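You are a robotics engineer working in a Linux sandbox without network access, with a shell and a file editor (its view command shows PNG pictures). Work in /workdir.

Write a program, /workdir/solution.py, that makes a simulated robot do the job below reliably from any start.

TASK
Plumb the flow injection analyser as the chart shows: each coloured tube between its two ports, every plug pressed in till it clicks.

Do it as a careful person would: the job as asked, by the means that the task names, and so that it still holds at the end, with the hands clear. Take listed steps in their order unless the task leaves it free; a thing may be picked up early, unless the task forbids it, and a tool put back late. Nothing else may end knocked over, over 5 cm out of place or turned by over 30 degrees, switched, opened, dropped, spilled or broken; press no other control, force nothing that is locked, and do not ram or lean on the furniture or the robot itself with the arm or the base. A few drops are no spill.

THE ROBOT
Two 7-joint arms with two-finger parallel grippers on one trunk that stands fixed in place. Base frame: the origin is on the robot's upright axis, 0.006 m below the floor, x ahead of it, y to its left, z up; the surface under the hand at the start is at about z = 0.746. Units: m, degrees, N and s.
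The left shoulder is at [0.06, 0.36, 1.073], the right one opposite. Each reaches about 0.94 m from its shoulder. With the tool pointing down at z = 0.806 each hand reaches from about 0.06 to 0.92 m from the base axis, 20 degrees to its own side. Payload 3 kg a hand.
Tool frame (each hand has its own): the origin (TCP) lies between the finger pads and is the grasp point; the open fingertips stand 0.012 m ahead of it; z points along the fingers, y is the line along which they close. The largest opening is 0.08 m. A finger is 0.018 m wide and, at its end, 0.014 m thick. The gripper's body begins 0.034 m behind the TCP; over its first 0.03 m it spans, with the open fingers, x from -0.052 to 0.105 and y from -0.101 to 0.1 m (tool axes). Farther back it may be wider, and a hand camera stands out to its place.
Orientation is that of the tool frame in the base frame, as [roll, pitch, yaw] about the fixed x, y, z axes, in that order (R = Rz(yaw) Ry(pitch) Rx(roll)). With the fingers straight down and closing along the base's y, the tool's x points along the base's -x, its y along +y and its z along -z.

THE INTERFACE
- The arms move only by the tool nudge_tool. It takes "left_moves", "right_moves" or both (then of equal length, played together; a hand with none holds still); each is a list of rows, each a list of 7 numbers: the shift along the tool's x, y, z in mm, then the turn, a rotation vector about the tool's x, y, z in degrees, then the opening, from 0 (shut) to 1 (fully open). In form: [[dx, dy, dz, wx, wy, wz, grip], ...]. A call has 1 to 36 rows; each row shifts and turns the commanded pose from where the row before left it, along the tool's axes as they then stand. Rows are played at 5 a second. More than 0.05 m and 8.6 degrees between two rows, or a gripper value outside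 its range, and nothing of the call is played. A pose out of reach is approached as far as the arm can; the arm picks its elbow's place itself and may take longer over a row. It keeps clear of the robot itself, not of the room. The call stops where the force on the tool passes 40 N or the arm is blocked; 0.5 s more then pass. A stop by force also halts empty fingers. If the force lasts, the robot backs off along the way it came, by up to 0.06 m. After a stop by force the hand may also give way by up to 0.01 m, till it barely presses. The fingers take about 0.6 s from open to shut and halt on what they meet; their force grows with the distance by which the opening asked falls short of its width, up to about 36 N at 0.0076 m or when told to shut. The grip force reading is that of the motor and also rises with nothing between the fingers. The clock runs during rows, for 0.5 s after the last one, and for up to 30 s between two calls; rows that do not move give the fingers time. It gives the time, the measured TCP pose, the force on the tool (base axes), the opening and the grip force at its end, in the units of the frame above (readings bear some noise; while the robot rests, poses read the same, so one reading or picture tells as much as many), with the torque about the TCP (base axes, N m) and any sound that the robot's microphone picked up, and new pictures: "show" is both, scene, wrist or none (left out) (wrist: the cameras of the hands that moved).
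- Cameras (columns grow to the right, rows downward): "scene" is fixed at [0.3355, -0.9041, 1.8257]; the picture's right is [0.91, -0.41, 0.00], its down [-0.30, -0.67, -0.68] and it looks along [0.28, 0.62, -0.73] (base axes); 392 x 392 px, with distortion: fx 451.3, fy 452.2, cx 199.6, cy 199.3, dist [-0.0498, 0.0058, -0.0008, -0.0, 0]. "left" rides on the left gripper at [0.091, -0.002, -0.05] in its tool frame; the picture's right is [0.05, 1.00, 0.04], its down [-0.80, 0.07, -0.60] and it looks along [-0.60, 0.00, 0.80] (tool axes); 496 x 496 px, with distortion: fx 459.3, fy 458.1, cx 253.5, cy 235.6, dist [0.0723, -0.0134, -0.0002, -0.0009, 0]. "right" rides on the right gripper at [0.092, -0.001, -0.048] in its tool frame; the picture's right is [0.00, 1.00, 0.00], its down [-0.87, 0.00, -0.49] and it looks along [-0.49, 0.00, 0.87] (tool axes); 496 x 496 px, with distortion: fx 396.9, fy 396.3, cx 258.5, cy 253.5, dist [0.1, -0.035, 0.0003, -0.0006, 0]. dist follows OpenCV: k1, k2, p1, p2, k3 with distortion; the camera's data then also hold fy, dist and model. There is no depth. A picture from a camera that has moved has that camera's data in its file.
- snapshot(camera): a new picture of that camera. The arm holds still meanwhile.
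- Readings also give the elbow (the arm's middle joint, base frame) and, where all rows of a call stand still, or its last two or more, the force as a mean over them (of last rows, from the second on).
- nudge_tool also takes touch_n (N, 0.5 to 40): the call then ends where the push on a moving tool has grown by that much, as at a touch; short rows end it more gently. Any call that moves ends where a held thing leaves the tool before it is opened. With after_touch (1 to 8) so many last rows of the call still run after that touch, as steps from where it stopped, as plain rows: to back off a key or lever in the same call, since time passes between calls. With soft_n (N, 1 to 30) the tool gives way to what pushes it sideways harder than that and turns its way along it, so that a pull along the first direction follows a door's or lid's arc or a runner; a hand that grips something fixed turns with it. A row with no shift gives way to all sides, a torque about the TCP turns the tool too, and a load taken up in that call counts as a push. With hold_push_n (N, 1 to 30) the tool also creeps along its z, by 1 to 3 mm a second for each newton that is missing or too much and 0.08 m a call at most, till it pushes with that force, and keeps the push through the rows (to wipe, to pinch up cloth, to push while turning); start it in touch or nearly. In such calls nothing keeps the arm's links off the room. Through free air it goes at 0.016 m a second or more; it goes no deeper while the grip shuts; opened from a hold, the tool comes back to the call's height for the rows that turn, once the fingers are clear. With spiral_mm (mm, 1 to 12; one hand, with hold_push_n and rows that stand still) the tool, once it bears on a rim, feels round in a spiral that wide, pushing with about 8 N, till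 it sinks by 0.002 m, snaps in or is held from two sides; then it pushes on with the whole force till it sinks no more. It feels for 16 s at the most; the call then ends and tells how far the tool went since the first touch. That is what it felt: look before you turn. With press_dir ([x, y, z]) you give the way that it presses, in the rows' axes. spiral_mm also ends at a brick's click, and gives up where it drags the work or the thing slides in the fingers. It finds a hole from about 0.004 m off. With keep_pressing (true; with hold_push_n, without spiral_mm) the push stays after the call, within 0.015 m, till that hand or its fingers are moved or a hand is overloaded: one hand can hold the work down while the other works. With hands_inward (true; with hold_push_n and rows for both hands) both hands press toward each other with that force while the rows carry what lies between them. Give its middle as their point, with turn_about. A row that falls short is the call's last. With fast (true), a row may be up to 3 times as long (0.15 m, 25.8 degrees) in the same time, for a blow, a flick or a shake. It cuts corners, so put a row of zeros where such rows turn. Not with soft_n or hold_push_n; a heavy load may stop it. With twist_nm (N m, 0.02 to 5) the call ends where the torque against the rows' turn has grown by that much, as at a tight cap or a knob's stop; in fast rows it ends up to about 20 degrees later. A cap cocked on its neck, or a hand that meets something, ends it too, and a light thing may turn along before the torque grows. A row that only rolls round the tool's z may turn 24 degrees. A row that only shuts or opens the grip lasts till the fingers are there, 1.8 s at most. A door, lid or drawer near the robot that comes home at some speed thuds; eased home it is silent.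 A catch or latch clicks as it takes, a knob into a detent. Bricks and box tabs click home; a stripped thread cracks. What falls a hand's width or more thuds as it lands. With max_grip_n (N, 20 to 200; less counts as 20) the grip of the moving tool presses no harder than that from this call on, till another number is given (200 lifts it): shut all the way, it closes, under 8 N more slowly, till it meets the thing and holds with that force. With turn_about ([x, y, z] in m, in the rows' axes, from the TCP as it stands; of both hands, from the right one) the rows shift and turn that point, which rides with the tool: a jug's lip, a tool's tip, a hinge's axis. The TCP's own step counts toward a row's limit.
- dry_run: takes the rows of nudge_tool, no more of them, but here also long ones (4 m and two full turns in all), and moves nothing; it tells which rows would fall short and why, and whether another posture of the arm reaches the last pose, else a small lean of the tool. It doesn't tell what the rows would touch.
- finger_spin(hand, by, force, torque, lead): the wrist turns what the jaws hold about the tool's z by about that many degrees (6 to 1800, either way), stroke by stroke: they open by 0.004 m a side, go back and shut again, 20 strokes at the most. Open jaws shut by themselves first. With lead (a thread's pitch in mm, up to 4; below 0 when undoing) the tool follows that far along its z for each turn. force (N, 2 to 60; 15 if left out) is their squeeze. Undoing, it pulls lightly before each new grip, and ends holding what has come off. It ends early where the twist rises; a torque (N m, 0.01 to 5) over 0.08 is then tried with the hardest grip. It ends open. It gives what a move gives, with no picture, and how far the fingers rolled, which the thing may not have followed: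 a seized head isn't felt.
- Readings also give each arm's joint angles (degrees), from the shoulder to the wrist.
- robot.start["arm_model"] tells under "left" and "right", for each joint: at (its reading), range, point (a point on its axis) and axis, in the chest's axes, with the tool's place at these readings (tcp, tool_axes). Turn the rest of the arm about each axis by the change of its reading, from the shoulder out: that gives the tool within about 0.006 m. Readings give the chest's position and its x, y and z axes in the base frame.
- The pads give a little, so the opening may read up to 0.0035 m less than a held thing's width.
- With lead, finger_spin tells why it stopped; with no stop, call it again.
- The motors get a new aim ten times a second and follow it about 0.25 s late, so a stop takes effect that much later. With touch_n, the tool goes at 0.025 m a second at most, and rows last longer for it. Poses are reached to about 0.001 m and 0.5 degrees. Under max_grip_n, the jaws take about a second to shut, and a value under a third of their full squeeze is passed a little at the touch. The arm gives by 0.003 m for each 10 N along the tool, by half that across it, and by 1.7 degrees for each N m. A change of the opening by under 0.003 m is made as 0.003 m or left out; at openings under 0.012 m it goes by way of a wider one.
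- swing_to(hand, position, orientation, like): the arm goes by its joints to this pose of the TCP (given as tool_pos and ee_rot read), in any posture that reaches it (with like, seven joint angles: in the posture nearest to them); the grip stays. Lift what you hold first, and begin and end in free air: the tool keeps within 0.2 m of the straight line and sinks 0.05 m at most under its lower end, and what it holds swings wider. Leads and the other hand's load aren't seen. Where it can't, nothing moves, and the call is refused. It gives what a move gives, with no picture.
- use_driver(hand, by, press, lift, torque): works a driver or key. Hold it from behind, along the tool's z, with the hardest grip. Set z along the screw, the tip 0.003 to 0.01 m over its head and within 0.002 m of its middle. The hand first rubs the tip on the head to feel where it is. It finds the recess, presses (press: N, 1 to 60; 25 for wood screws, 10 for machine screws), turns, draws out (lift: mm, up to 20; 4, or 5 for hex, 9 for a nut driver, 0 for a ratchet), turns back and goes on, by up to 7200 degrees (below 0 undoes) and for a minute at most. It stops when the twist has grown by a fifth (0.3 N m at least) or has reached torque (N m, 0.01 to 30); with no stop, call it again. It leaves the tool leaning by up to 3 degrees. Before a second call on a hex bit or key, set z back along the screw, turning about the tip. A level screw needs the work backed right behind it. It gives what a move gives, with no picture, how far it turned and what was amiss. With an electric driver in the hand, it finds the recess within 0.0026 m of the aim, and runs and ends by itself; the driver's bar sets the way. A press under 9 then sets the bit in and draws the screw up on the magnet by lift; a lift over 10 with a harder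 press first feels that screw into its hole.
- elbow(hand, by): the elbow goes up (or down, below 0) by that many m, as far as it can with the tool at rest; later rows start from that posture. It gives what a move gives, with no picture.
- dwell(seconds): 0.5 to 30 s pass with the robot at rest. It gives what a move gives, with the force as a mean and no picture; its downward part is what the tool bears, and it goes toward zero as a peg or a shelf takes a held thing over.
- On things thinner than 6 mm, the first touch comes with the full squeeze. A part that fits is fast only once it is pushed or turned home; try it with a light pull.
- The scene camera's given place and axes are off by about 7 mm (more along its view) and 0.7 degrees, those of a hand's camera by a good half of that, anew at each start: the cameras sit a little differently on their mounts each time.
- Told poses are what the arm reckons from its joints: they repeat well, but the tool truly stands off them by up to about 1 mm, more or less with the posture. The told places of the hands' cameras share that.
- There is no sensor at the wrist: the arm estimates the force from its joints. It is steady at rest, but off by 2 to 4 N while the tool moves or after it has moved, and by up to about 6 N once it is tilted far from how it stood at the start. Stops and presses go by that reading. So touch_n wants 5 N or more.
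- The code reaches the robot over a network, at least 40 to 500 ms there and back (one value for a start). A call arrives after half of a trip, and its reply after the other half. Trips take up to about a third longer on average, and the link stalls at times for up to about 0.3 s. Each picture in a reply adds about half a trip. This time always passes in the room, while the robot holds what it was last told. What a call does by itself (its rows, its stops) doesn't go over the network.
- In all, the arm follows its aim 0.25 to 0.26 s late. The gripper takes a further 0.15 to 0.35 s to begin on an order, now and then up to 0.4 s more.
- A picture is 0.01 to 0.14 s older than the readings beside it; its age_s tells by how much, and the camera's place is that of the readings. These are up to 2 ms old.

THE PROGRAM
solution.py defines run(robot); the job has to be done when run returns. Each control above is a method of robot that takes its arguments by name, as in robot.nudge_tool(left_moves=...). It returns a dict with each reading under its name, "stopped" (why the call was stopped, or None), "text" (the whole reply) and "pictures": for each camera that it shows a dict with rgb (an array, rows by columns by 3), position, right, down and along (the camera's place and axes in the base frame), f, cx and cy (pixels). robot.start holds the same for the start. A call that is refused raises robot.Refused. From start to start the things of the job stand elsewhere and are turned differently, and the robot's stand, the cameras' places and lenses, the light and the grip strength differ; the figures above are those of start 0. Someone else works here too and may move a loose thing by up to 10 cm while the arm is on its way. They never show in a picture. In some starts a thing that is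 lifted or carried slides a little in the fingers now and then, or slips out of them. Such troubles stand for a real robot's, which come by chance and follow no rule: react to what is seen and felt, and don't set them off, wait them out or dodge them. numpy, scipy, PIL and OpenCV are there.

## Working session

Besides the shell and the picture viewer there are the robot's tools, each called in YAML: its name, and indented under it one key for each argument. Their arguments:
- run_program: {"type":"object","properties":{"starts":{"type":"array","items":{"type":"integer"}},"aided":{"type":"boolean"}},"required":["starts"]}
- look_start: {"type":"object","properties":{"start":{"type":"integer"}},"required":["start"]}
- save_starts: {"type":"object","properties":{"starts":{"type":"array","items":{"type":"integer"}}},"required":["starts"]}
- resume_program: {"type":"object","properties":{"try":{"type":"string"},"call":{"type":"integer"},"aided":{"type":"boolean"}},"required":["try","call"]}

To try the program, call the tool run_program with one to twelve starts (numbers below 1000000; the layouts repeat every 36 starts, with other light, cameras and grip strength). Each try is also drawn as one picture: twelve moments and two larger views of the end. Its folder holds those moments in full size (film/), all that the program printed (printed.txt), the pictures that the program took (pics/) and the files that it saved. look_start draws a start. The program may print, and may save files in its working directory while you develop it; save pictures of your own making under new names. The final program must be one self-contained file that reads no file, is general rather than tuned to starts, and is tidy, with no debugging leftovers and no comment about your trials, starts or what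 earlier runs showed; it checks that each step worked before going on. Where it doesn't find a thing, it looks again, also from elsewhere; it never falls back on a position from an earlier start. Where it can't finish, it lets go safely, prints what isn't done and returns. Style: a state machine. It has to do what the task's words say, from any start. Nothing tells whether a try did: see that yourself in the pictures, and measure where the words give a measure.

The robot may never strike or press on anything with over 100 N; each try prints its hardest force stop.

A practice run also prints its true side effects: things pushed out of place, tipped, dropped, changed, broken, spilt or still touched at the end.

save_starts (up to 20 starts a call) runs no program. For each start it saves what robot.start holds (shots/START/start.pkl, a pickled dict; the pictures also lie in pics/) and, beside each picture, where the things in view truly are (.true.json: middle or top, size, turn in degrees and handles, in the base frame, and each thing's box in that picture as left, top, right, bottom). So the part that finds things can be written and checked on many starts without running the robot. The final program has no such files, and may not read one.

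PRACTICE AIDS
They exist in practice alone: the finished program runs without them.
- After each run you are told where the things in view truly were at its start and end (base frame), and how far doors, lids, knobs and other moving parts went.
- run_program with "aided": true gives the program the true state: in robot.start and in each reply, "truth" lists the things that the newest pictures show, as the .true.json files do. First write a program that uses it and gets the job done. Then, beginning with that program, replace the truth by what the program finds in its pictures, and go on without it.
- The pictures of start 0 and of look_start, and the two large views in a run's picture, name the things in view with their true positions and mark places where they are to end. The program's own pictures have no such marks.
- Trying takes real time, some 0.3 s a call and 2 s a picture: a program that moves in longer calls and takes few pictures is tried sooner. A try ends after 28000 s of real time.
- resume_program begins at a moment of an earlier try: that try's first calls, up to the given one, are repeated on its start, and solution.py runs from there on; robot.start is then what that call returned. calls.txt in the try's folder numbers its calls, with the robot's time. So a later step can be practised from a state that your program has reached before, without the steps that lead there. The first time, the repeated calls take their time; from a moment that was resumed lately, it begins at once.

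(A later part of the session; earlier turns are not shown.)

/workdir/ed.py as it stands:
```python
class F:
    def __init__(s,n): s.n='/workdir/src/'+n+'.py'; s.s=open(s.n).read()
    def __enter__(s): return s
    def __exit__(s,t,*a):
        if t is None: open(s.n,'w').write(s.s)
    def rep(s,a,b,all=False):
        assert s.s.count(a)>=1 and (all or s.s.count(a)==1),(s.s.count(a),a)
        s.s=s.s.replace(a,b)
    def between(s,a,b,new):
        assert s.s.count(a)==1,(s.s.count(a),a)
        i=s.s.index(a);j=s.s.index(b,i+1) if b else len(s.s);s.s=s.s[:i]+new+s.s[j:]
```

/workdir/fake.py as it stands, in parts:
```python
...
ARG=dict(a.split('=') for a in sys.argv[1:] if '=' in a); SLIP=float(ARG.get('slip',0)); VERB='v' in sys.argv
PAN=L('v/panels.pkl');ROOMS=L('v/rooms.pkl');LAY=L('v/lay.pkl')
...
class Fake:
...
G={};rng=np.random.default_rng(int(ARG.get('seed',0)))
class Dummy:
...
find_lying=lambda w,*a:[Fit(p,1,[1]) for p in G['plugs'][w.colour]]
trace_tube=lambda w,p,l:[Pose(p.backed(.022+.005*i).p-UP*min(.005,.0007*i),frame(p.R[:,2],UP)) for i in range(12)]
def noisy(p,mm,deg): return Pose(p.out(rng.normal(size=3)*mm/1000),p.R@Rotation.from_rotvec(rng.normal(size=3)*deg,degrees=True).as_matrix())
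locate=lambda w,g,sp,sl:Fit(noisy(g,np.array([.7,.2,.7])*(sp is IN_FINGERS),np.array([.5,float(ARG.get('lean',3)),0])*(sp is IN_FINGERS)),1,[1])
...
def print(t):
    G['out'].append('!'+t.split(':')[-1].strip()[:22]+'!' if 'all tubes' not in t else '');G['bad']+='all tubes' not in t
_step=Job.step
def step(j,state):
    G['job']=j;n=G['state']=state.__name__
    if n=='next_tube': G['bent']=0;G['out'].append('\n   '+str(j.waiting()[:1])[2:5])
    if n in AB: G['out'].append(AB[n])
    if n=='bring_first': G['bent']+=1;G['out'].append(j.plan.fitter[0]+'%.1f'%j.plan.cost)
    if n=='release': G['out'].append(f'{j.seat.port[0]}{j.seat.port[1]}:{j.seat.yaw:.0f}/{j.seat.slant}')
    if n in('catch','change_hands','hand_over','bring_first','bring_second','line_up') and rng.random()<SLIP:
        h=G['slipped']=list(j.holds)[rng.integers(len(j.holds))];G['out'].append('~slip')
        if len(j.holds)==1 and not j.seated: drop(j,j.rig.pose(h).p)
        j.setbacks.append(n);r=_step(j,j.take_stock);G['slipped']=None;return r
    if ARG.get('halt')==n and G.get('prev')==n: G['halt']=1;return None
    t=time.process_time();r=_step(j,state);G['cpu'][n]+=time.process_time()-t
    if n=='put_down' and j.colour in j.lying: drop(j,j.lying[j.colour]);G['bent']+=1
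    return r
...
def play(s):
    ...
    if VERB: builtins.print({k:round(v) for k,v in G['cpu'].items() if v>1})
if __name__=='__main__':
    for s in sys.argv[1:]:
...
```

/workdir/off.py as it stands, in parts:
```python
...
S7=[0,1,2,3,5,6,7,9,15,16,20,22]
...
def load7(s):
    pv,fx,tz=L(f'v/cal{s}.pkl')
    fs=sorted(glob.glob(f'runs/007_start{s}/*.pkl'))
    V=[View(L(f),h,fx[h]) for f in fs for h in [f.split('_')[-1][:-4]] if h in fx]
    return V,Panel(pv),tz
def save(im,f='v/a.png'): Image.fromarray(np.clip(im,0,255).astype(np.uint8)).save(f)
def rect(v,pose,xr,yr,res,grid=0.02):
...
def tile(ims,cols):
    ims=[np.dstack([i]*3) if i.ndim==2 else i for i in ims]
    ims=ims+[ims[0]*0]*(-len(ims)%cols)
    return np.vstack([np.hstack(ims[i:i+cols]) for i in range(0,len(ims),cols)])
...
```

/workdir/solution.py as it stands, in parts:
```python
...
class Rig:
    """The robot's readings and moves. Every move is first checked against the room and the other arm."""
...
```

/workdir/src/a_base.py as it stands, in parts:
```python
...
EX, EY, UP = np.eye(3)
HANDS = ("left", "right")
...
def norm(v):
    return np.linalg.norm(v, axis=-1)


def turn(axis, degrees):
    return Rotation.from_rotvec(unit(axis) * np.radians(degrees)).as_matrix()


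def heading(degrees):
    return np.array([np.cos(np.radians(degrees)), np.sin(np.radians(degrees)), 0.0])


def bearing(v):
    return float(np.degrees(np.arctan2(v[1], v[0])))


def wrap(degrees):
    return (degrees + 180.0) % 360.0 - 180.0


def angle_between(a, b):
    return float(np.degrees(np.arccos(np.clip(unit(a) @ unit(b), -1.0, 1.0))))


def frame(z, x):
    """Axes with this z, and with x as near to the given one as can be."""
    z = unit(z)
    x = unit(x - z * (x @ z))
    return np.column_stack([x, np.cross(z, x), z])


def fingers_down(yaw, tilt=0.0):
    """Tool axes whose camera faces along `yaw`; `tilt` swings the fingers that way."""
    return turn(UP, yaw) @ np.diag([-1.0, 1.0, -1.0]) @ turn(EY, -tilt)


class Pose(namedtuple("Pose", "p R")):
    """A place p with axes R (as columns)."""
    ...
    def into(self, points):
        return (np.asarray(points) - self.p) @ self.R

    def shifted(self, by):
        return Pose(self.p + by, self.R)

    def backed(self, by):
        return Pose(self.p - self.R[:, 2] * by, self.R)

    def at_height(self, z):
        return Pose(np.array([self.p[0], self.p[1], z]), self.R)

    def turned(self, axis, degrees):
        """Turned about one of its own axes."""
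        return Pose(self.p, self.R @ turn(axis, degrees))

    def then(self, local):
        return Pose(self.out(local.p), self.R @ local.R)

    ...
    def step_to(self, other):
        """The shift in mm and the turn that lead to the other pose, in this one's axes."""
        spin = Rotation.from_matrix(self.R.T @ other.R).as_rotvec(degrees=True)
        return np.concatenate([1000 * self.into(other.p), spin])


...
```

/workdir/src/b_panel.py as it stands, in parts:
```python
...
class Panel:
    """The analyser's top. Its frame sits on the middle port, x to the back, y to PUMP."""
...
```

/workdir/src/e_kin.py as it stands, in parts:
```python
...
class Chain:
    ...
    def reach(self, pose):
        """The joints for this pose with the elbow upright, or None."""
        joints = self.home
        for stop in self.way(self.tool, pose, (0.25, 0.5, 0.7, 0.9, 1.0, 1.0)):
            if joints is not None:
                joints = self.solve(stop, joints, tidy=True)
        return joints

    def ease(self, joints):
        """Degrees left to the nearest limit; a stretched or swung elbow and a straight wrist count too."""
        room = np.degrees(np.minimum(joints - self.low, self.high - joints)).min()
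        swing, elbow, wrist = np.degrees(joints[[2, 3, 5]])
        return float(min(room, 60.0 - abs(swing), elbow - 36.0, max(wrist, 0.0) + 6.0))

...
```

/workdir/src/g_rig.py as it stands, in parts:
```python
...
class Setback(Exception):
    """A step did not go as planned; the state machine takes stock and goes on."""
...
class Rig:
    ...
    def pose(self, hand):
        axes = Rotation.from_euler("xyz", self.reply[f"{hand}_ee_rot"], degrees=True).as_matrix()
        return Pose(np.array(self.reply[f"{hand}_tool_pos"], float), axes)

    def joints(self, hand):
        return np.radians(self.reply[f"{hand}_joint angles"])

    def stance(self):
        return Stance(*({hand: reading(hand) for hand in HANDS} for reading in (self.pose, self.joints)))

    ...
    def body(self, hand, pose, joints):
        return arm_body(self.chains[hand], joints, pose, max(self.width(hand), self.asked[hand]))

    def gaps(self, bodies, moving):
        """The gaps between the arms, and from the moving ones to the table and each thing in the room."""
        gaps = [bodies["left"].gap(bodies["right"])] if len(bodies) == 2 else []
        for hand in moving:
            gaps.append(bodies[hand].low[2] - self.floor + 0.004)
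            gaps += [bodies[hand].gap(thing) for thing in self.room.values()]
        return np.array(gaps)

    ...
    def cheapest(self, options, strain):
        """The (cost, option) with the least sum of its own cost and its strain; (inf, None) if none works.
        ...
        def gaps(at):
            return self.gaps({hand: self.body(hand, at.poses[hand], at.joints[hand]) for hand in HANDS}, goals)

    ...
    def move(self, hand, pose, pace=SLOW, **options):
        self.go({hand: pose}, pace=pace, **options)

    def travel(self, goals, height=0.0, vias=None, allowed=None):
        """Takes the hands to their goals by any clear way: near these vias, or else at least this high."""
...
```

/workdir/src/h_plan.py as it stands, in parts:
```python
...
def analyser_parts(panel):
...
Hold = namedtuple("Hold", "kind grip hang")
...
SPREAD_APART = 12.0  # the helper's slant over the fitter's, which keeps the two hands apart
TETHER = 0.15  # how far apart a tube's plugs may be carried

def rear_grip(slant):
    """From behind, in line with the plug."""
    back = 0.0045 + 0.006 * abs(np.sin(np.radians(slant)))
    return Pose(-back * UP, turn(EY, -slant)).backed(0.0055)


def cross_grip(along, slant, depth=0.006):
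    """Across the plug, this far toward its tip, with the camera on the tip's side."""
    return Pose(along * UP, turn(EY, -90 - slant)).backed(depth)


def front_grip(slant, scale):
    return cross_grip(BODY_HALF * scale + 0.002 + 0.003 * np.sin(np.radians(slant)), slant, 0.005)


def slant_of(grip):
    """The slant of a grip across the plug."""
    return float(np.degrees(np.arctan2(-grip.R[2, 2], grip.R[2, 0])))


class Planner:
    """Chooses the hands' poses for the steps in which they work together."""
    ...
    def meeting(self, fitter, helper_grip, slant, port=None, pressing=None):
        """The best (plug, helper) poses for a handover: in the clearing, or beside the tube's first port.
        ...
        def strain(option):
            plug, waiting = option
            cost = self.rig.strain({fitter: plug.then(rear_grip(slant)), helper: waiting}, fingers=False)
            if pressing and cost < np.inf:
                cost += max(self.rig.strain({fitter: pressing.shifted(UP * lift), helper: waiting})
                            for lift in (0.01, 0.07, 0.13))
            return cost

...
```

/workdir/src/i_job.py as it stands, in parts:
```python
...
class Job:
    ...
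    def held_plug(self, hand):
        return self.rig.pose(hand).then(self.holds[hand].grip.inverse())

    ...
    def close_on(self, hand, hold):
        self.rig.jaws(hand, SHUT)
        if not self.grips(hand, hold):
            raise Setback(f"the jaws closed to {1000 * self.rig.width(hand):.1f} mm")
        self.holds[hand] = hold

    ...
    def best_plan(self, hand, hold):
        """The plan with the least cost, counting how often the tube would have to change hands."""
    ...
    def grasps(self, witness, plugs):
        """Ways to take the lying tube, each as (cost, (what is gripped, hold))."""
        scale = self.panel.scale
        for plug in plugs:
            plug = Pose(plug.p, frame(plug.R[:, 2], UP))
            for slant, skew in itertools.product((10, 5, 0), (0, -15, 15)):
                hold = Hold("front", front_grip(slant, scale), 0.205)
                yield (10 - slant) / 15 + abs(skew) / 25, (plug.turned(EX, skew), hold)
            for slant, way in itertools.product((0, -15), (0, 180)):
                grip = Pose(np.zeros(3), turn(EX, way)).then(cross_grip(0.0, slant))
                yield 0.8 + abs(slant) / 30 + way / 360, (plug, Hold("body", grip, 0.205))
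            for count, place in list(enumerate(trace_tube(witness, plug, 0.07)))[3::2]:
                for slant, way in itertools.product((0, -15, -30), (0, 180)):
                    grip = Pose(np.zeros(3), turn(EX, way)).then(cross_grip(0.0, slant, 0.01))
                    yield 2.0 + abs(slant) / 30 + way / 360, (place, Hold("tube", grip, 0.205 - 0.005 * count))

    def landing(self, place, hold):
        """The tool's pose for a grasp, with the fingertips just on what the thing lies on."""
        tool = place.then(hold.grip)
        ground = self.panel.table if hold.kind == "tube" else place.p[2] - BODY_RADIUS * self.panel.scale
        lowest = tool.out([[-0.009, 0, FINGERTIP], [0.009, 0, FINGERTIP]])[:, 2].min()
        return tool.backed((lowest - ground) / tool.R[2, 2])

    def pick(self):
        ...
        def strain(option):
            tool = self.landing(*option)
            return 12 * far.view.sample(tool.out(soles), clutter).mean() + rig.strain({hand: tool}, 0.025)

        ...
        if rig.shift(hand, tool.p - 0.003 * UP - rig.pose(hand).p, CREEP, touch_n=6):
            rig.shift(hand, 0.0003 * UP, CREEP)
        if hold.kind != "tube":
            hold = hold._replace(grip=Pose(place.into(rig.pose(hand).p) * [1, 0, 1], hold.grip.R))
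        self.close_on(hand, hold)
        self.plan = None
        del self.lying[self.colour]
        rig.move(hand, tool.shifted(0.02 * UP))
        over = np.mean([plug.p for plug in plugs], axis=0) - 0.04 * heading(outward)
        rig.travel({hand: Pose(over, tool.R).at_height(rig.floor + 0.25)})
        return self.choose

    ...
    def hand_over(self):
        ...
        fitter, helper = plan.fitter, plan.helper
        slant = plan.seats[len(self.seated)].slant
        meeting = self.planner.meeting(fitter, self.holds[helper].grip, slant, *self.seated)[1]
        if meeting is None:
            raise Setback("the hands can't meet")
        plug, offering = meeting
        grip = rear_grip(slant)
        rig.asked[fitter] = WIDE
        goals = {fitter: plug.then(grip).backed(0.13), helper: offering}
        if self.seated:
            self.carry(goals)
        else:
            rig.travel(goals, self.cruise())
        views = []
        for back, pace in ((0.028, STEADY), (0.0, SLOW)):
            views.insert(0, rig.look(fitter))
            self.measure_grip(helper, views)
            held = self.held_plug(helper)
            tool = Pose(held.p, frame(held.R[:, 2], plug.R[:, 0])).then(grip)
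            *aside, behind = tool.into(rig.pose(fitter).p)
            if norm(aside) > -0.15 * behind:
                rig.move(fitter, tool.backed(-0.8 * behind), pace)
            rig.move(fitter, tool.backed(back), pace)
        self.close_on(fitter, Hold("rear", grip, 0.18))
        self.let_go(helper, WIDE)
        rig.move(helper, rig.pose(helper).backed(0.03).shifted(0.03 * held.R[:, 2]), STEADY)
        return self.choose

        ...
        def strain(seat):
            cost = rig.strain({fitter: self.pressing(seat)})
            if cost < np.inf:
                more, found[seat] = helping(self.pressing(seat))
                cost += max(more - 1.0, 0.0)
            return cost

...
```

```bash
cd /workdir && python - <<'E'
s=open('fake.py').read()
s=s.replace("""    G['out'].append('!'+t.split(':')[-1].strip()[:22]+'!' if 'all tubes' not in t else '');G['bad']+='all tubes' not in t""",
"""    ln=[f.lineno for f in traceback.extract_tb(sys.exc_info()[2]) if 'i_job' in f.filename][1:]
    G['out'].append('!'+t.split(':')[-1].strip()[:22]+f'{ln}'+G.pop('why','')+'!' if 'all tubes' not in t else '');G['bad']+='all tubes' not in t
_fw=Rig.find_way
def explain(r,goals):
    st=r.stance();P={**st.poses,**goals};q={h:r.chains[h].reach(P[h]) for h in HANDS}
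    def g(P,q):
        x=r.gaps({h:r.body(h,P[h],q[h]) for h in HANDS},goals);n=['arms']+[h[0]+k for h in goals for k in ['floor',*r.room]];return f'{n[x.argmin()]}{x.min()*1000:.0f}'
    return f"<{g(st.poses,st.joints)} e{[round(r.chains[h].ease(st.joints[h])) for h in HANDS]}>"+('unreach' if any(v is None for v in q.values()) else f"<{g(P,q)} e{[round(r.chains[h].ease(q[h])) for h in HANDS]}>")
def fw(r,vias,goals,allowed):
    try: return _fw(r,vias,goals,allowed)
    except Setback:
        G['why']=explain(r,goals);G['last']=(r,r.reply,vias,goals,allowed);raise
Rig.find_way=fw
_go=Rig.go
def go(r,*c,**k):
    try: return _go(r,*c,**k)
    except Setback:
        G['why']=explain(r,c[0]);G['last']=(r,r.reply,None,c[0],None);raise
Rig.go=go""")
s=s.replace("    G['job']=j;n=G['state']=state.__name__\n","    G['job']=j;n=G['state']=state.__name__\n    if G['bad']>=int(ARG.get('max',3)): return None\n")
open('fake.py','w').write(s)
E
cat > fk.sh <<'E'
#!/bin/bash
# fk.sh "startsA" "startsB" args
export OMP_NUM_THREADS=1; a=$1; b=$2; shift; shift
(timeout 560 python fake.py $a "$@" > v/f1.txt 2>&1 & timeout 560 python fake.py $b "$@" > v/f2.txt 2>&1; wait); cat v/f1.txt v/f2.txt | head -${N:-50}
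E
chmod +x fk.sh; ./fk.sh "0 1 2" "3 5 6"
```

```text
0 [  0.67  -0.04   0.79 -19.2 ] sim 192 cpu 8 {'call': 52, 'pic': 23, 'dev': 29, 'swing': 20} 
   blu se PK HO CA !no clear way[384]<arms30 e[45, 17]>unreach! CA !no clear way[384]<arms30 e[45, 17]>unreach! PD PK CA !no clear way[402]<arms30 e[51, -42]><rfloor-40 e[50, 41]>!
1 [ 0.63  0.12  0.78 -0.31] sim 76 cpu 2 {'call': 17, 'dev': 6, 'swing': 6, 'pic': 16} 
   blu se PK !the tube can't be reac[337]! PK !the tube can't be reac[337]! PK !the tube can't be reac[337]!
2 [  0.63  -0.11   0.79 -15.48] sim 185 cpu 6 {'call': 55, 'pic': 24, 'dev': 3, 'swing': 13} 
   blu se PK HO CA !no clear way[384]<arms30 e[50, 17]>unreach! CA !no clear way[384]<arms30 e[50, 17]>unreach! PD PK HO CA !no clear way[384]<arms30 e[17, 42]>unreach!
3 [ 0.71 -0.09  0.78  6.55] sim 190 cpu 6 {'call': 55, 'pic': 24, 'dev': 5, 'swing': 15} 
   blu se PK HO CA !no clear way[384]<arms30 e[51, 18]>unreach! CA !no clear way[384]<arms30 e[51, 18]>unreach! PD PK HO CA !no clear way[384]<arms30 e[17, 41]>unreach!
5 [  0.67  -0.08   0.78 -25.28] sim 180 cpu 6 {'call': 49, 'pic': 22, 'dev': 7, 'swing': 16} 
   blu se PK HO CA !no clear way[384]<arms30 e[50, 17]>unreach! CA !no clear way[384]<arms30 e[50, 17]>unreach! PD PK CA !no clear way[384]<arms30 e[50, 19]>unreach!
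6 [  0.61   0.04   0.78 -27.99] sim 178 cpu 6 {'call': 49, 'pic': 22, 'dev': 6, 'swing': 17} 
   blu se PK CA !no clear way[384]<arms30 e[19, 50]>unreach! CA !no clear way[384]<arms30 e[19, 50]>unreach! PD PK HO CA !no clear way[384]<arms30 e[43, 18]>unreach!
```

```bash
cd /workdir && grep -n "def catch" -A42 old/src_011/i_job.py | cut -c1-170; cat > t1.py <<'E'
exec(open('fake.py').read().replace("__name__=='__main__'","0"))
f=Fake(0);r=Rig(f);P=Panel(PAN[0]);r.floor=P.table;r.room.update(analyser_parts(P));pl=Planner(r,P)
print=builtins.print
print(np.degrees(r.chains['right'].low).round(),np.degrees(r.chains['right'].high).round())
for x in (0.45,0.5,0.55):
 for hang in (0.205,0.15):
  under=np.array([x,0,P.table+0.47-hang])
  for slant in (12,25):
    g=front_grip(slant,.95);o=[]
    for yaw in (0,15,30,50,65,80,95):
        t=[]
        for b in (0,.13):
            q=r.chains['right'].reach(Pose(under,fingers_down(yaw)).then(g).backed(b));t.append('--' if q is None else '%2d'%r.chains['right'].ease(q))
        o.append(f"{yaw}:"+'/'.join(t))
    print(x,hang,slant,*o)
for yaw in (0,30,50,65):
    print(yaw,np.degrees(r.chains['right'].reach(Pose(np.array([.45,0,P.table+.27]),fingers_down(yaw)).then(front_grip(12,.95)).backed(.1))).round())
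E
python t1.py
```

```text
333:    def catch(self):
334-        """The free hand takes the hanging plug by its front."""
335-        rig = self.rig
336-        (holder, hold), = self.holds.items()
337-        catcher, side = OTHER[holder], SIDE[holder]
338-        toward_camera = hold.kind != "rear" and hold.grip.R[2, 0] < 0
339-        R = fingers_down(50 * side, -20) if toward_camera else fingers_down(-90 * side, -5)
340-        top = Pose(self.planner.clearing + 0.09 * UP, R)
341-        guess = Pose(top.out([0.04 if toward_camera else -0.03, 0, 0]) - hold.hang * UP, fingers_down(0))
342-        slant = SPREAD_APART + (max(self.plan.seats[int(hold.kind == "rear")].slant, 0)
343-                                if catcher == self.plan.helper else 0)
344-        grip = front_grip(slant, self.panel.scale)
345-
346-        def tool_at(plug, yaw):
347-            lean = plug.R[:, 2] - 0.5 * heading(yaw + 90) * (plug.R[:, 2] @ heading(yaw + 90))
348-            return Pose(plug.p, frame(lean, -heading(yaw))).then(grip)
349-
350-        def approach(plug):
351-            options = [(abs(off) / 30, side * (50 + off)) for off in (0, -15, 15, -30, 30)]
352-            yaw = cheapest(options, lambda yaw: rig.strain({holder: top, catcher: tool_at(plug, yaw)}))[1]
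353-            if yaw is None:
354-                raise Setback("the hanging plug can't be reached")
355-            return yaw
356-
357-        rig.asked[catcher] = 0.04
358-        rig.travel({holder: top, catcher: tool_at(guess, approach(guess)).backed(0.11)}, self.cruise() - 0.08)
359-        rig.call("dwell", seconds=1.0)
360-        plug, spread, seeds = guess, HANGING, 8
361-        for _ in range(5):
362-            fit = fit_plug([self.witness(rig.look(hand)) for hand in (catcher, holder)], plug, spread, seeds)
363-            if fit.score < SURE and spread is HANGING:
364-                raise Setback("no plug hangs from the hand")
365-            if fit.score < SURE:
366-                spread, seeds = HANGING, 8
367-                continue
368-            still = spread is NEARBY and norm(fit.plug.p - plug.p) < 0.003
369-            if spread is HANGING:
370-                yaw = approach(fit.plug)
371-            plug, spread, seeds = fit.plug, NEARBY, 2
372-            if still:
373-                break
374-            rig.move(catcher, tool_at(plug, yaw).backed(0.04), pace=0.02)
375-        else:
[-164.  -99. -164.    6. -164.  -33. -209.] [164.  99. 164. 174. 164. 179. 119.]
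0.45 0.205 12 0:--/-- 15:--/-- 30:--/-- 50:--/-- 65:18/ 5 80:26/18 95:34/33
0.45 0.205 25 0:--/-- 15:--/-- 30:--/-- 50:--/-- 65:18/13 80:28/25 95:36/39
0.45 0.15 12 0:--/-40 15:--/-- 30:--/-- 50:--/-- 65:17/ 2 80:24/15 95:32/30
0.45 0.15 25 0:--/-- 15:--/-- 30:--/-- 50:--/-- 65:16/ 8 80:25/20 95:33/34
0.5 0.205 12 0:--/-- 15:--/-- 30:--/-- 50: 0/ 4 65:22/13 80:34/26 95:42/42
0.5 0.205 25 0:--/-- 15:--/-- 30:--/-- 50: 1/11 65:21/20 80:36/33 95:45/46
0.5 0.15 12 0:--/-- 15:--/-- 30:--/-- 50: 0/ 2 65:21/10 80:32/23 95:40/39
0.5 0.15 25 0:--/-- 15:--/-- 30:--/-- 50:--/ 6 65:19/15 80:33/28 95:42/43
0.55 0.205 12 0:--/-- 15:--/-- 30:--/-- 50: 4/12 65:25/21 80:42/35 95:51/51
0.55 0.205 25 0:--/-- 15:--/-- 30:--/-- 50: 4/14 65:23/28 80:41/41 95:51/51
0.55 0.15 12 0:--/-- 15:--/-- 30:--/-- 50: 4/10 65:24/19 80:41/32 95:50/48
0.55 0.15 25 0:--/-- 15:--/-- 30:--/-- 50: 2/12 65:21/23 80:39/36 95:51/52AttributeError: 'NoneType' object has no attribute 'degrees'

The above exception was the direct cause of the following exception:

Traceback (most recent call last):
  File "/workdir/t1.py", line 17, in <module>
    print(yaw,np.degrees(r.chains['right'].reach(Pose(np.array([.45,0,P.table+.27]),fingers_down(yaw)).then(front_grip(12,.95)).backed(.1))).round())
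              ~~~~~~~~~~^^^^^^^^^^^^^^^^^^^^^^^^^^^^^^^^^^^^^^^^^^^^^^^^^^^^^^^^^^^^^^^^^^^^^^^^^^^^^^^^^^^^^^^^^^^^^^^^^^^^^^^^^^^^^^^^^^^^
TypeError: loop of ufunc does not support argument 0 of type NoneType which has no callable degrees method
```

```bash
cd /workdir && python - <<'E'
from ed import F
with F('i_job') as f:
    f.rep("for yaw in (80, 50))","for yaw in (115, 85))")
    f.rep("top = Pose(self.planner.clearing + 0.09 * UP, R)","top = Pose(self.planner.clearing + [0.02, 0.0, 0.11], R)")
E
./fk.sh "0 1 2 7 9 15" "3 5 6 16 20 22"
```

```text
0 [  0.67  -0.04   0.79 -19.2 ] sim 1253 cpu 12 {'call': 595, 'pic': 145, 'dev': 5, 'swing': 51}
1 [ 0.63  0.12  0.78 -0.31] sim 76 cpu 2 {'call': 17, 'dev': 6, 'swing': 6, 'pic': 16} 
   blu se PK !the tube can't be reac[337]! PK !the tube can't be reac[337]! PK !the tube can't be reac[337]!
2 [  0.63  -0.11   0.79 -15.48] sim 1189 cpu 10 {'call': 563, 'pic': 133, 'dev': 6, 'swing': 58}
7 [ 0.67  0.01  0.79 18.94] sim 1265 cpu 11 {'call': 607, 'pic': 141, 'dev': 3, 'swing': 52} 
   pur PK HO CA B1 r1.7 OK 40:75/0 HO !no straight way[467]<arms28 e[42, 43]><arms-2 e[42, 41]>! HO !no straight way[467]<arms27 e[43, 32]><arms-2 e[47, 33]>! PD UN CA B1 r1.7 OK 40:75/0 HO B2 OK 31:-35/0 
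9 [ 0.69 -0.    0.79 -9.  ] sim 1272 cpu 13 {'call': 601, 'pic': 145, 'dev': 9, 'swing': 55}
15 [ 0.62 -0.02  0.78  2.65] sim 1254 cpu 12 {'call': 589, 'pic': 141, 'dev': 4, 'swing': 56} 
   blu se PK !no clear way[363]<rfloor24 e[39, 26]>unreach! CA CH HO CA B1 r3.9 OK 00:45/0 HO B2 OK 10:93/0 
3 [ 0.71 -0.09  0.78  6.55] sim 1232 cpu 12 {'call': 587, 'pic': 141, 'dev': 7, 'swing': 49}
5 [  0.67  -0.08   0.78 -25.28] sim 1197 cpu 13 {'call': 564, 'pic': 133, 'dev': 7, 'swing': 59}
6 [  0.61   0.04   0.78 -27.99] sim 1313 cpu 11 {'call': 608, 'pic': 149, 'dev': 6, 'swing': 66}
16 [  0.65   0.08   0.77 -23.8 ] sim 441 cpu 6 {'call': 191, 'pic': 56, 'dev': 8, 'swing': 23} 
   red PK !the tube can't be reac[337]! PK !the tube can't be reac[337]! PK !the tube can't be reac[337]!
20 [ 0.71 -0.13  0.79  0.57] sim 1278 cpu 14 {'call': 597, 'pic': 145, 'dev': 6, 'swing': 59}
22 [ 0.75 -0.02  0.78  3.7 ] sim 1124 cpu 20 {'call': 510, 'pic': 128, 'dev': 5, 'swing': 53} 
   red PK !no clear way[363]<lfloor24 e[17, 39]>unreach! CA CH HO CA B1 l5.2 OK 02:-75/0 HO B2 OK 21:53/0  
   pur PK !no clear way[363]<lfloor24 e[23, 39]>unreach! CA CH CA CH HO CA B1 r5.4 OK 40:60/0 HO !no clear way[455, 106]<arms30 e[26, 18]>unreach!
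```

```bash
cd /workdir && cat t_lay.py | head -20; cat > t1.py <<'E'
exec(open('fake.py').read().replace("__name__=='__main__'","0"))
print=builtins.print
for s in S7:
    P=Panel(PAN[s])
    print(s,P.values[:4].round(2),' '.join(f"{c[:3]}"+''.join(f"({p[0][0]:.2f},{p[0][1]:.2f})" for p in v) for c,v in LAY[s].items()))
for s,c in ((1,'blue'),(16,'red')):
    for p in LAY[s][c]: print(p[0],bearing(p[1][:,2]),Panel(PAN[s]).pose.into(p[0]))
E
python t1.py
```

```text
from off import *
out={};ROOMS=L('v/rooms.pkl')
for s in S7:
    V,P,tz=load7(s)
    pal={h:Palette([v for v in V if v.hand==h and v not in V[2:4]],P) for h in HANDS}
    sc=[b for n,b in analyser_parts(P).items() if n!='housing']
    if s in ROOMS: sc.append(Body.block(Pose(*ROOMS[s][0]),-ROOMS[s][1]-.01,ROOMS[s][1]+.01))
    class R: start=L(f'shots/{s}/start.pkl')
    rig=Rig(R);out[s]={};o=[]
    for v in V[:2]: c=rig.chains[v.hand];tool=v.told.then(c.camera.inverse());v.bodies=[arm_body(c,c.reach(tool),tool,.08)]
    for col in COLOURS:
        r=[find_lying(Witness(v,pal[v.hand],col,P.scale),P,sc,[]) for v in V[:2]]
        b=max(r,key=lambda fits:sum(f.score-SURE for f in fits));out[s][col]=[tuple(f.plug) for f in (b*2)[:2]]
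        o.append(col[:3]+':'+'|'.join(','.join(f'{f.score:.2f}' for f in x) for x in r))
    print(s,*o)
pickle.dump(out,open('v/lay.pkl','wb'))
0 [  0.67  -0.04   0.79 -19.2 ] red(0.88,0.22)(0.91,0.18) ora(0.53,-0.42)(0.56,-0.38) yel(0.65,-0.36)(0.63,-0.32) gre(0.52,0.22)(0.55,0.18) blu(0.75,-0.41)(0.75,-0.36) pur(0.85,0.34)(0.87,0.29) bla(0.64,0.27)(0.64,0.31)
1 [ 0.63  0.12  0.78 -0.31] red(0.71,0.38)(0.73,0.43) ora(0.71,-0.10)(0.70,-0.14) yel(0.59,-0.15)(0.60,-0.20) gre(0.61,0.36)(0.61,0.40) blu(0.85,-0.06)(0.84,-0.01) pur(0.80,0.37)(0.79,0.42) bla(0.50,0.40)(0.52,0.44)
2 [  0.63  -0.11   0.79 -15.48] red(0.82,0.12)(0.80,0.16) ora(0.50,-0.47)(0.49,-0.42) yel(0.64,-0.40)(0.64,-0.35) gre(0.62,0.14)(0.62,0.18) blu(0.72,-0.40)(0.69,-0.44) pur(0.80,0.25)(0.78,0.29) bla(0.59,0.29)(0.57,0.25)
3 [ 0.71 -0.09  0.78  6.55] red(0.82,0.16)(0.81,0.20) ora(0.56,-0.31)(0.55,-0.36) yel(0.48,-0.18)(0.51,-0.22) gre(0.62,0.19)(0.60,0.24) blu(0.72,-0.34)(0.71,-0.38) pur(0.82,0.30)(0.81,0.35) bla(0.69,0.32)(0.68,0.27)
5 [  0.67  -0.08   0.78 -25.28] red(0.75,0.17)(0.75,0.22) ora(0.72,-0.50)(0.70,-0.46) yel(0.68,-0.37)(0.66,-0.33) gre(0.69,0.17)(0.68,0.21) blu(0.80,-0.34)(0.81,-0.29) pur(0.78,0.32)(0.75,0.36) bla(0.55,0.26)(0.56,0.21)
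6 [  0.61   0.04   0.78 -27.99] red(0.74,0.30)(0.75,0.25) ora(0.62,-0.37)(0.62,-0.32) yel(0.62,-0.27)(0.62,-0.22) gre(0.53,0.24)(0.53,0.29) blu(0.87,-0.19)(0.86,-0.24) pur(0.73,0.35)(0.71,0.40) bla(0.60,0.42)(0.58,0.38)
7 [ 0.67  0.01  0.79 18.94] red(0.81,0.27)(0.81,0.31) ora(0.63,-0.37)(0.65,-0.32) yel(0.66,-0.22)(0.65,-0.27) gre(0.65,0.25)(0.66,0.30) blu(0.74,-0.29)(0.73,-0.33) pur(0.81,0.39)(0.81,0.35) bla(0.58,0.35)(0.60,0.31)
9 [ 0.69 -0.    0.79 -9.  ] red(0.78,0.20)(0.78,0.25) ora(0.58,-0.37)(0.56,-0.32) yel(0.59,-0.24)(0.56,-0.28) gre(0.70,0.27)(0.70,0.30) blu(0.84,-0.23)(0.83,-0.28) pur(0.81,0.36)(0.79,0.31) bla(0.70,0.36)(0.69,0.41)
15 [ 0.62 -0.02  0.78  2.65] red(0.74,0.27)(0.75,0.22) ora(0.61,-0.42)(0.62,-0.38) yel(0.55,-0.29)(0.56,-0.24) gre(0.60,0.18)(0.62,0.23) blu(0.91,-0.24)(0.90,-0.19) pur(0.84,0.35)(0.83,0.39) bla(0.58,0.40)(0.60,0.35)
16 [  0.65   0.08   0.77 -23.8 ] red(0.90,0.23)(0.88,0.20) ora(0.72,-0.30)(0.71,-0.35) yel(0.71,-0.22)(0.69,-0.18) gre(0.67,0.35)(0.65,0.31) blu(0.85,-0.14)(0.83,-0.09) pur(0.85,0.51)(0.83,0.47) bla(0.67,0.43)(0.68,0.39)
20 [ 0.71 -0.13  0.79  0.57] red(0.83,0.09)(0.84,0.14) ora(0.62,-0.52)(0.64,-0.56) yel(0.63,-0.39)(0.61,-0.43) gre(0.63,0.11)(0.60,0.15) blu(0.83,-0.38)(0.83,-0.43) pur(0.77,0.25)(0.79,0.29) bla(0.55,0.18)(0.54,0.23)
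22 [ 0.75 -0.02  0.78  3.7 ] red(0.92,0.29)(0.91,0.25) ora(0.82,-0.44)(0.80,-0.40) yel(0.75,-0.29)(0.73,-0.25) gre(0.64,0.22)(0.62,0.27) blu(0.84,-0.26)(0.87,-0.30) pur(0.90,0.35)(0.92,0.40) bla(0.58,0.30)(0.67,0.13)
[ 0.8479 -0.0607  0.747 ] 15.152680767741167 [ 0.2168 -0.1822 -0.038 ]
[ 0.836  -0.0142  0.7469] 16.418688619082598 [ 0.2046 -0.1358 -0.038 ]
[0.9045 0.234  0.7366] -36.66387568179424 [ 0.1741  0.2479 -0.0369]
[0.876  0.1952 0.7366] -35.78684191588195 [ 0.1637  0.2008 -0.0369]
```

```bash
cd /workdir && cat > t1.py <<'E'
exec(open('fake.py').read().replace("__name__=='__main__'","0"))
print=builtins.print
ims=[]
for s,c,i in ((1,'blue',1),(16,'red',0),(22,'red',0)):
    V,P,tz=load7(s)
    m=np.mean([p[0] for p in LAY[s][c]],0)
    ims.append(rect(V[i],Pose(np.array([0,0,P.table+.004]),np.eye(3)),(m[0]-.2,m[0]+.12),(m[1]-.16,m[1]+.16),.0007,0)[::-1,::-1][:450,:450])
    print(s,ROOMS.get(s) and (ROOMS[s][0][0],bearing(ROOMS[s][0][1][:,0]),ROOMS[s][1], len(ROOMS[s][2])))
save(tile(ims,3))
E
python t1.py
```

```text
1 (array([0.9589, 0.1257, 0.8749]), 8.692254009080946, array([0.157 , 0.2129, 0.0039]), 11)
16 (array([ 0.9895, -0.0342,  0.8587]), -1.2924156286699935, array([0.1501, 0.2036, 0.0038]), 4)
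22 (array([1.0405, 0.0006, 0.8686]), 3.222063312843274, array([0.1607, 0.2179, 0.004 ]), 10)
```

View /workdir/v/a.png

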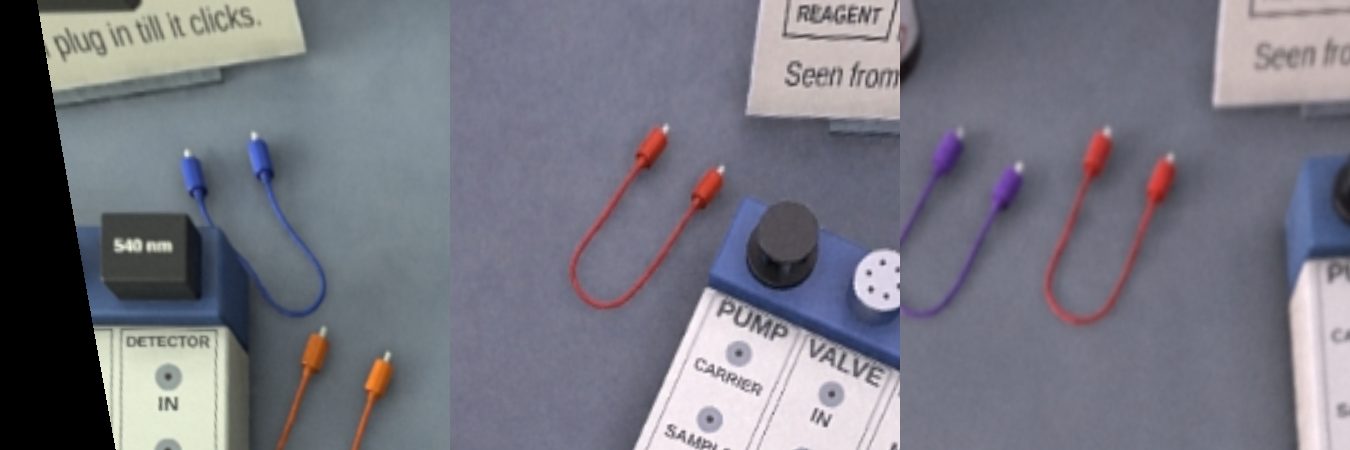

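```bash
cd /workdir && python - <<'E'
s=open('fake.py').read()
a=s.index("trace_tube=lambda");b=s.index("def noisy")
s=s[:a]+'''def trace_tube(w,p,l):
    o=max(G['plugs'][w.colour],key=lambda q:norm(q.p-p.p));t=np.linspace(0,1,400)[:,None];c=[p.backed(.017).p,p.backed(.135).p,o.backed(.135).p,o.backed(.017).p]
    B=(1-t)**3*c[0]+3*t*(1-t)**2*c[1]+3*t*t*(1-t)*c[2]+t**3*c[3];d=np.diff(B,axis=0);sl=np.cumsum(norm(d))
    return [Pose(B[i]-UP*min(.005,.0007*n),frame(-d[i],UP)) for n in range(1,int(l/.005)+1) for i in [min(np.searchsorted(sl,.005*n),398)]]
'''+s[b:]
open('fake.py','w').write(s)
E
cat > t1.py <<'E'
exec(open('fake.py').read().replace("__name__=='__main__'","0"))
ARG['max']=1
for s,c,h in ((1,'blue','right'),(16,'red','left')):
    play(s);j=G['job'];r=j.rig;w=Dummy();w.colour=c;o=[]
    for cost,(pl,hold) in j.grasps(w,G['plugs'][c]):
        t=j.landing(pl,hold);e=explain(r,{h:t}).split('>',1)[1]
        o.append(f"{hold.kind[0]}{hold.hang*1000:.0f} y{r.chains[h].yaw(t):.0f} t{angle_between(t.R[:,2],-UP):.0f}{e}")
    builtins.print(' | '.join(o[::2][:44]))
E
python t1.py
```

```text
1 [ 0.63  0.12  0.78 -0.31] sim 55 cpu 1 {'call': 11, 'dev': 2, 'swing': 3, 'pic': 14} 
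   blu se PK !the tube can't be reac[337]!
f205 y195 t9unreach | f205 y210 t9unreach | f205 y180 t4unreach | f205 y195 t1unreach | f205 y210 t1unreach | b205 y15 t1unreach | b205 y15 t14unreach | t190 y12 t1unreach | t190 y12 t14unreach | t190 y12 t29unreach | t180 y11 t1<rmodules-8 e[40, 3]> | t180 y11 t14unreach | t180 y11 t29unreach | t170 y9 t0<rmodules-14 e[40, 13]> | t170 y9 t15unreach | t170 y9 t30unreach | t160 y6 t0<rmodules-17 e[40, 19]> | t160 y6 t15unreach | t160 y6 t30unreach | t150 y2 t0<rmodules-21 e[40, 25]> | t150 y2 t15unreach | t150 y2 t30unreach | t140 y-3 t0<rmodules-24 e[40, 29]> | t140 y-3 t15unreach | t140 y-3 t30unreach | f205 y181 t10unreach | f205 y196 t5unreach | f205 y211 t5unreach | f205 y181 t0unreach | b205 y196 t0unreach | b205 y196 t15unreach | t190 y199 t0unreach | t190 y199 t15<rmodules-32 e[40, 25]> | t190 y199 t30<rmodules-42 e[40, 21]> | t180 y201 t0unreach | t180 y201 t15<rmodules-33 e[40, 30]> | t180 y201 t30<rmodules-41 e[40, 18]> | t170 y203 t0<rmodules-28 e[40, 5]> | t170 y203 t15<rmodules-33 e[40, 34]> | t170 y203 t30<rmodules-38 e[40, 16]> | t160 y206 t0<rmodules-31 e[40, 15]> | t160 y206 t15<rmodules-31 e[40, 36]> | t160 y206 t30<rmodules-34 e[40, 14]> | t150 y209 t0<rmodules-31 e[40, 22]>
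16 [  0.65   0.08   0.77 -23.8 ] sim 445 cpu 7 {'call': 193, 'pic': 55, 'dev': 8, 'swing': 23} 
   red PK !no clear way[363]<lbar16 e[30, 39]>unreach!
f205 y-217 t9unreach | f205 y-202 t9unreach | f205 y-232 t4unreach | f205 y-217 t1unreach | f205 y-202 t1unreach | b205 y-37 t1unreach | b205 y-37 t14unreach | t190 y-34 t1unreach | t190 y-34 t14unreach | t190 y-34 t29unreach | t180 y-32 t1unreach | t180 y-32 t14unreach | t180 y-32 t29unreach | t170 y-29 t1unreach | t170 y-29 t14unreach | t170 y-29 t29unreach | t160 y-26 t1<lbar-6 e[6, 39]> | t160 y-26 t14unreach | t160 y-26 t29unreach | t150 y-23 t1<lbar-6 e[15, 39]> | t150 y-23 t14unreach | t150 y-23 t29unreach | t140 y-17 t1<lbar-6 e[22, 39]> | t140 y-17 t14unreach | t140 y-17 t29unreach | f205 y-231 t8unreach | f205 y-216 t3unreach | f205 y-201 t3unreach | f205 y-231 t2unreach | b205 y-216 t2unreach | b205 y-216 t17<lpump-24 e[5, 39]> | t190 y-219 t2<lpump-19 e[-1, 39]> | t190 y-219 t17<lpump-23 e[3, 39]> | t190 y-219 t32<lmodules-13 e[1, 39]> | t180 y-221 t1<lpump-21 e[3, 39]> | t180 y-221 t16<lmodules-16 e[1, 39]> | t180 y-221 t31<lhousing-8 e[0, 39]> | t170 y-223 t1<lmodules-21 e[2, 39]> | t170 y-223 t16<lmodules-5 e[0, 39]> | t170 y-223 t31<lhousing-8 e[0, 39]> | t160 y-226 t1<lmodules-8 e[0, 39]> | t160 y-226 t16unreach | t160 y-226 t31unreach | t150 y-230 t1unreach
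```

```bash
cd /workdir && python - <<'E'
from ed import F
with F('i_job') as f:
    f.between("            for slant, way in itertools.product((0, -15), (0, 180)):","    def landing(self",
'''            places = [(0.8, plug, "body", 0.006, 0.205)]
            places += [(2.0 + count / 25, place, "tube", 0.01, 0.205 - 0.005 * count)
                       for count, place in enumerate(trace_tube(witness, plug, 0.1))][3::2]
            for (cost, place, kind, depth, hang), slant, way, skew in itertools.product(
                    places, (0, 10, -15, -30), (0, 180), (0, -20, 20)):
                grip = Pose(np.zeros(3), turn(EX, way)).then(cross_grip(0.0, slant, depth))
                cost += abs(slant) / 30 + way / 360 + abs(skew) / 25
                yield cost, (place.turned(EX, skew), Hold(kind, grip, hang))

''')
    f.rep('''        over = np.mean([plug.p for plug in plugs], axis=0) - 0.04 * heading(outward)
        rig.travel({hand: Pose(over, tool.R).at_height(rig.floor + 0.25)})
''','''        over = Pose(np.mean([plug.p for plug in plugs], axis=0), tool.R).at_height(rig.floor + 0.25)
        stops = [(10 * back, {hand: over.shifted(-back * heading(outward))}) for back in (0.04, 0.08, 0.12, 0.16, 0.2)]
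        rig.travel(rig.cheapest(stops, rig.strain)[1] or stops[-1][1])
''')
    f.rep('''            rig.move(fitter, tool.backed(back), pace)
        self.close_on(fitter, Hold("rear", grip, 0.18))''','''            rig.go(*({fitter: tool.backed(back + short)} for short in np.arange(0, 0.006, 0.0007)), pace=pace)
        self.close_on(fitter, Hold("rear", grip.backed(-tool.into(rig.pose(fitter).p)[2]), 0.18))''')
    f.rep("goals = {fitter: plug.then(grip).backed(0.13), helper: offering}","goals = {fitter: plug.then(grip).backed(RUN_UP), helper: offering}")
with F('h_plan') as f:
    f.rep("TETHER = 0.15","RUN_UP = 0.13  # how far behind an offered plug the fitter begins\nTETHER = 0.15")
    f.rep('''            cost = self.rig.strain({fitter: plug.then(rear_grip(slant)), helper: waiting}, fingers=False)
''','''            taking = plug.then(rear_grip(slant))
            cost = self.rig.strain({fitter: taking, helper: waiting}, fingers=False)
            if cost < np.inf:
                cost += 0.3 * self.rig.strain({fitter: taking.backed(RUN_UP)})
''')
E
sed -n '/def grasps/,/def landing/p' src/i_job.py | tail -5; ./fk.sh "0 1 2 7 9 15" "3 5 6 16 20 22"
```

```text
                grip = Pose(np.zeros(3), turn(EX, way)).then(cross_grip(0.0, slant, depth))
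                cost += abs(slant) / 30 + way / 360 + abs(skew) / 25
                yield cost, (place.turned(EX, skew), Hold(kind, grip, hang))

    def landing(self, place, hold):
0 [  0.67  -0.04   0.79 -19.2 ] sim 1251 cpu 13 {'call': 594, 'pic': 145, 'dev': 6, 'swing': 49}
1 [ 0.63  0.12  0.78 -0.31] sim 1354 cpu 20 {'call': 641, 'dev': 6, 'swing': 49, 'pic': 153} 
   gre PK HO CA B1 r3.0 OK 12:75/0 HO !no straight way[469]<arms28 e[52, 32]>unreach! HO !no straight way[469]<arms29 e[53, 44]>unreach! PD UN CA B1 r3.0 OK 12:75/0 HO B2 OK 20:145/0 
2 [  0.63  -0.11   0.79 -15.48] sim 1194 cpu 12 {'call': 565, 'pic': 133, 'dev': 6, 'swing': 60}
7 [ 0.67  0.01  0.79 18.94] sim 1137 cpu 11 {'call': 553, 'pic': 129, 'dev': 5, 'swing': 43}
9 [ 0.69 -0.    0.79 -9.  ] sim 1268 cpu 15 {'call': 600, 'pic': 145, 'dev': 6, 'swing': 53}
15 [ 0.62 -0.02  0.78  2.65] sim 1241 cpu 12 {'call': 588, 'pic': 141, 'dev': 7, 'swing': 52}
3 [ 0.71 -0.09  0.78  6.55] sim 1232 cpu 14 {'call': 587, 'pic': 141, 'dev': 7, 'swing': 49}
5 [  0.67  -0.08   0.78 -25.28] sim 1191 cpu 16 {'call': 565, 'pic': 133, 'dev': 7, 'swing': 55}
6 [  0.61   0.04   0.78 -27.99] sim 1304 cpu 13 {'call': 608, 'pic': 149, 'dev': 6, 'swing': 62}
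16 [  0.65   0.08   0.77 -23.8 ] sim 1303 cpu 15 {'call': 600, 'pic': 145, 'dev': 7, 'swing': 61}
20 [ 0.71 -0.13  0.79  0.57] sim 1271 cpu 17 {'call': 597, 'pic': 145, 'dev': 6, 'swing': 56}
22 [ 0.75 -0.02  0.78  3.7 ] sim 1364 cpu 20 {'call': 624, 'pic': 153, 'dev': 8, 'swing': 65}
```

```bash
cd /workdir && cat > t1.py <<'E'
exec(open('fake.py').read().replace("__name__=='__main__'","0"))
ARG['max']=1
play(0);play(1);j=G['job'];r=j.rig;print=builtins.print
print(j.plans)
c,(plug,w)=j.planner.meeting('right',j.holds['left'].grip,0,*j.seated);ch=r.chains['right']
t=plug.then(rear_grip(0));g=G['last'][3]['right']
print(c,t.p,np.degrees(ch.reach(t)),ch.yaw(t),t.step_to(g))
E
python t1.py
```

```text
0 [  0.67  -0.04   0.79 -19.2 ] sim 1251 cpu 12 {'call': 594, 'pic': 145, 'dev': 6, 'swing': 49}
1 [ 0.63  0.12  0.78 -0.31] sim 715 cpu 11 {'call': 322, 'dev': 3, 'swing': 29, 'pic': 86} 
   gre PK HO CA B1 r3.0 OK 12:75/0 HO !no straight way[469]<arms28 e[52, 32]>unreach!
{'left': Plan(cost=np.float64(2.6596499589158205), fitter='left', helper='right', seats=(Seat(port=(2, 0), yaw=-90.0, slant=0), Seat(port=(1, 2), yaw=-35.27692280085084, slant=0))), 'right': Plan(cost=np.float64(3.0227667061577157), fitter='right', helper='left', seats=(Seat(port=(1, 2), yaw=75.0, slant=0), Seat(port=(2, 0), yaw=144.72307719914915, slant=0)))}
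0.0 [0.5841 0.2822 0.9153] [39.3901 50.7398 12.16   76.6864 75.9816 29.8221 71.7397] -90.0 [-2.0004 -0.5232 -0.2972 -2.9054  8.0583 -0.2047]
```

```bash
cd /workdir && python - <<'E'
from ed import F
with F('e_kin') as f:
    f.rep('''        upright = turn(np.cross(z, -UP), angle_between(z, -UP)) @ pose.R
        middle = bearing(pose.backed(0.15).p - self.points[0]) - self.side * 45.0
        return middle + wrap(bearing(-upright[:, 0]) - middle)''','''        upright = turn(np.cross(z, -UP), angle_between(z, -UP))
        forearm = pose.backed(0.24).p - self.points[0] - 0.35 * UP
        middle = bearing(forearm)
        middle += wrap(bearing(upright @ forearm) - middle) - self.side * 45.0
        return middle + wrap(bearing(-upright @ pose.R[:, 0]) - middle)''')
with F('i_job') as f:
    f.between('    def can_offer(','    def best_plan(','''    def rear_slant(self, hold, plan):
        """The slant, as near to the planned one as can be, at which the fitter gets at a plug held like this."""
        offered = slant_of(hold.grip)
        return float(np.clip(plan.seats[len(self.seated)].slant, offered - 42, offered - 5))

    def can_offer(self, hand, hold, plan):
        """Whether this hold lets the plan's fitter take the plug from behind."""
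        off = abs(self.rear_slant(hold, plan) - plan.seats[len(self.seated)].slant)
        return hand == plan.helper and hold.kind == "front" and off < (20 if self.seated else 2.5)

''')
    f.rep("        slant = plan.seats[len(self.seated)].slant\n","        slant = self.rear_slant(self.holds[helper], plan)\n")
    f.rep('''            held = self.held_plug(helper)
''','''            held = self.held_plug(helper)
            if angle_between(held.R[:, 2], plug.R[:, 2]) > 12:
                raise Setback("the plug has turned in the fingers")
''')
E
./fk.sh "0 1 2 7 9 15 100 101 102 107 109 115 200 201 202 207 209 215" "3 5 6 16 20 22 103 105 106 116 120 122 203 205 206 216 220 222" | grep -B1 '!' | cut -c1-330
```

```text
101 [ 0.65  0.11  0.78 18.8 ] sim 69 cpu 7 {'call': 16, 'pic': 16, 'dev': 5, 'swing': 4} 
   blu se PK !the tube can't be reac[343]! PK !the tube can't be reac[343]! PK !the tube can't be reac[343]!
--
201 [ 0.65  0.12  0.78 -0.77] sim 75 cpu 6 {'call': 17, 'pic': 16, 'dev': 4, 'swing': 6} 
   blu se PK !the tube can't be reac[343]! PK !the tube can't be reac[343]! PK !the tube can't be reac[343]!
```

```bash
cd /workdir && cat > t1.py <<'E'
import json,glob
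for s in (1,4):
    T={}
    for f in glob.glob(f'shots/{s}/pics/*.true.json'):
        d=json.load(open(f));d=d if isinstance(d,list) else d.get('things',d)
        for t in d: T[t['name']]=t
    print(s,list(T))
    if s==1:
        for k in list(T)[:30]:
            if any(w in k for w in('blue','chart','analy')): print(str({a:b for a,b in T[k].items() if a!='box'})[:220])
E
python t1.py; python -c "
import pickle;print(sorted(pickle.load(open('v/panels.pkl','rb'))),sorted(pickle.load(open('v/rooms.pkl','rb'))))"
```

```text
1 ['blue tube', 'blue luer plug', 'yellow tube', 'yellow luer plug', 'red tube', 'red luer plug', 'green tube', 'green luer plug', 'orange tube', 'orange luer plug', 'purple tube']
{'name': 'blue tube', 'centre': [0.783, -0.067, 0.743], 'corners': [[0.744, -0.078, 0.742], [0.76, -0.102, 0.742], [0.833, -0.064, 0.747], [0.821, -0.018, 0.747]], 'top_z': 0.747}
{'name': 'blue luer plug', 'centre': [0.849, -0.06, 0.747], 'size': [0.014, 0.014, 0.036], 'yaw': -75.0, 'tilt': 90, 'foot_top_z': [0.74, 0.754]}
4 ['blue tube', 'blue luer plug', 'yellow tube', 'yellow luer plug', 'red tube', 'red luer plug', 'green tube', 'green luer plug', 'orange tube', 'orange luer plug', 'purple tube']
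[0, 1, 2, 3, 5, 6, 7, 8, 9, 10, 11, 12, 14, 15, 16, 19, 20, 22] [0, 1, 3, 5, 6, 7, 9, 15, 16, 20, 22]
```

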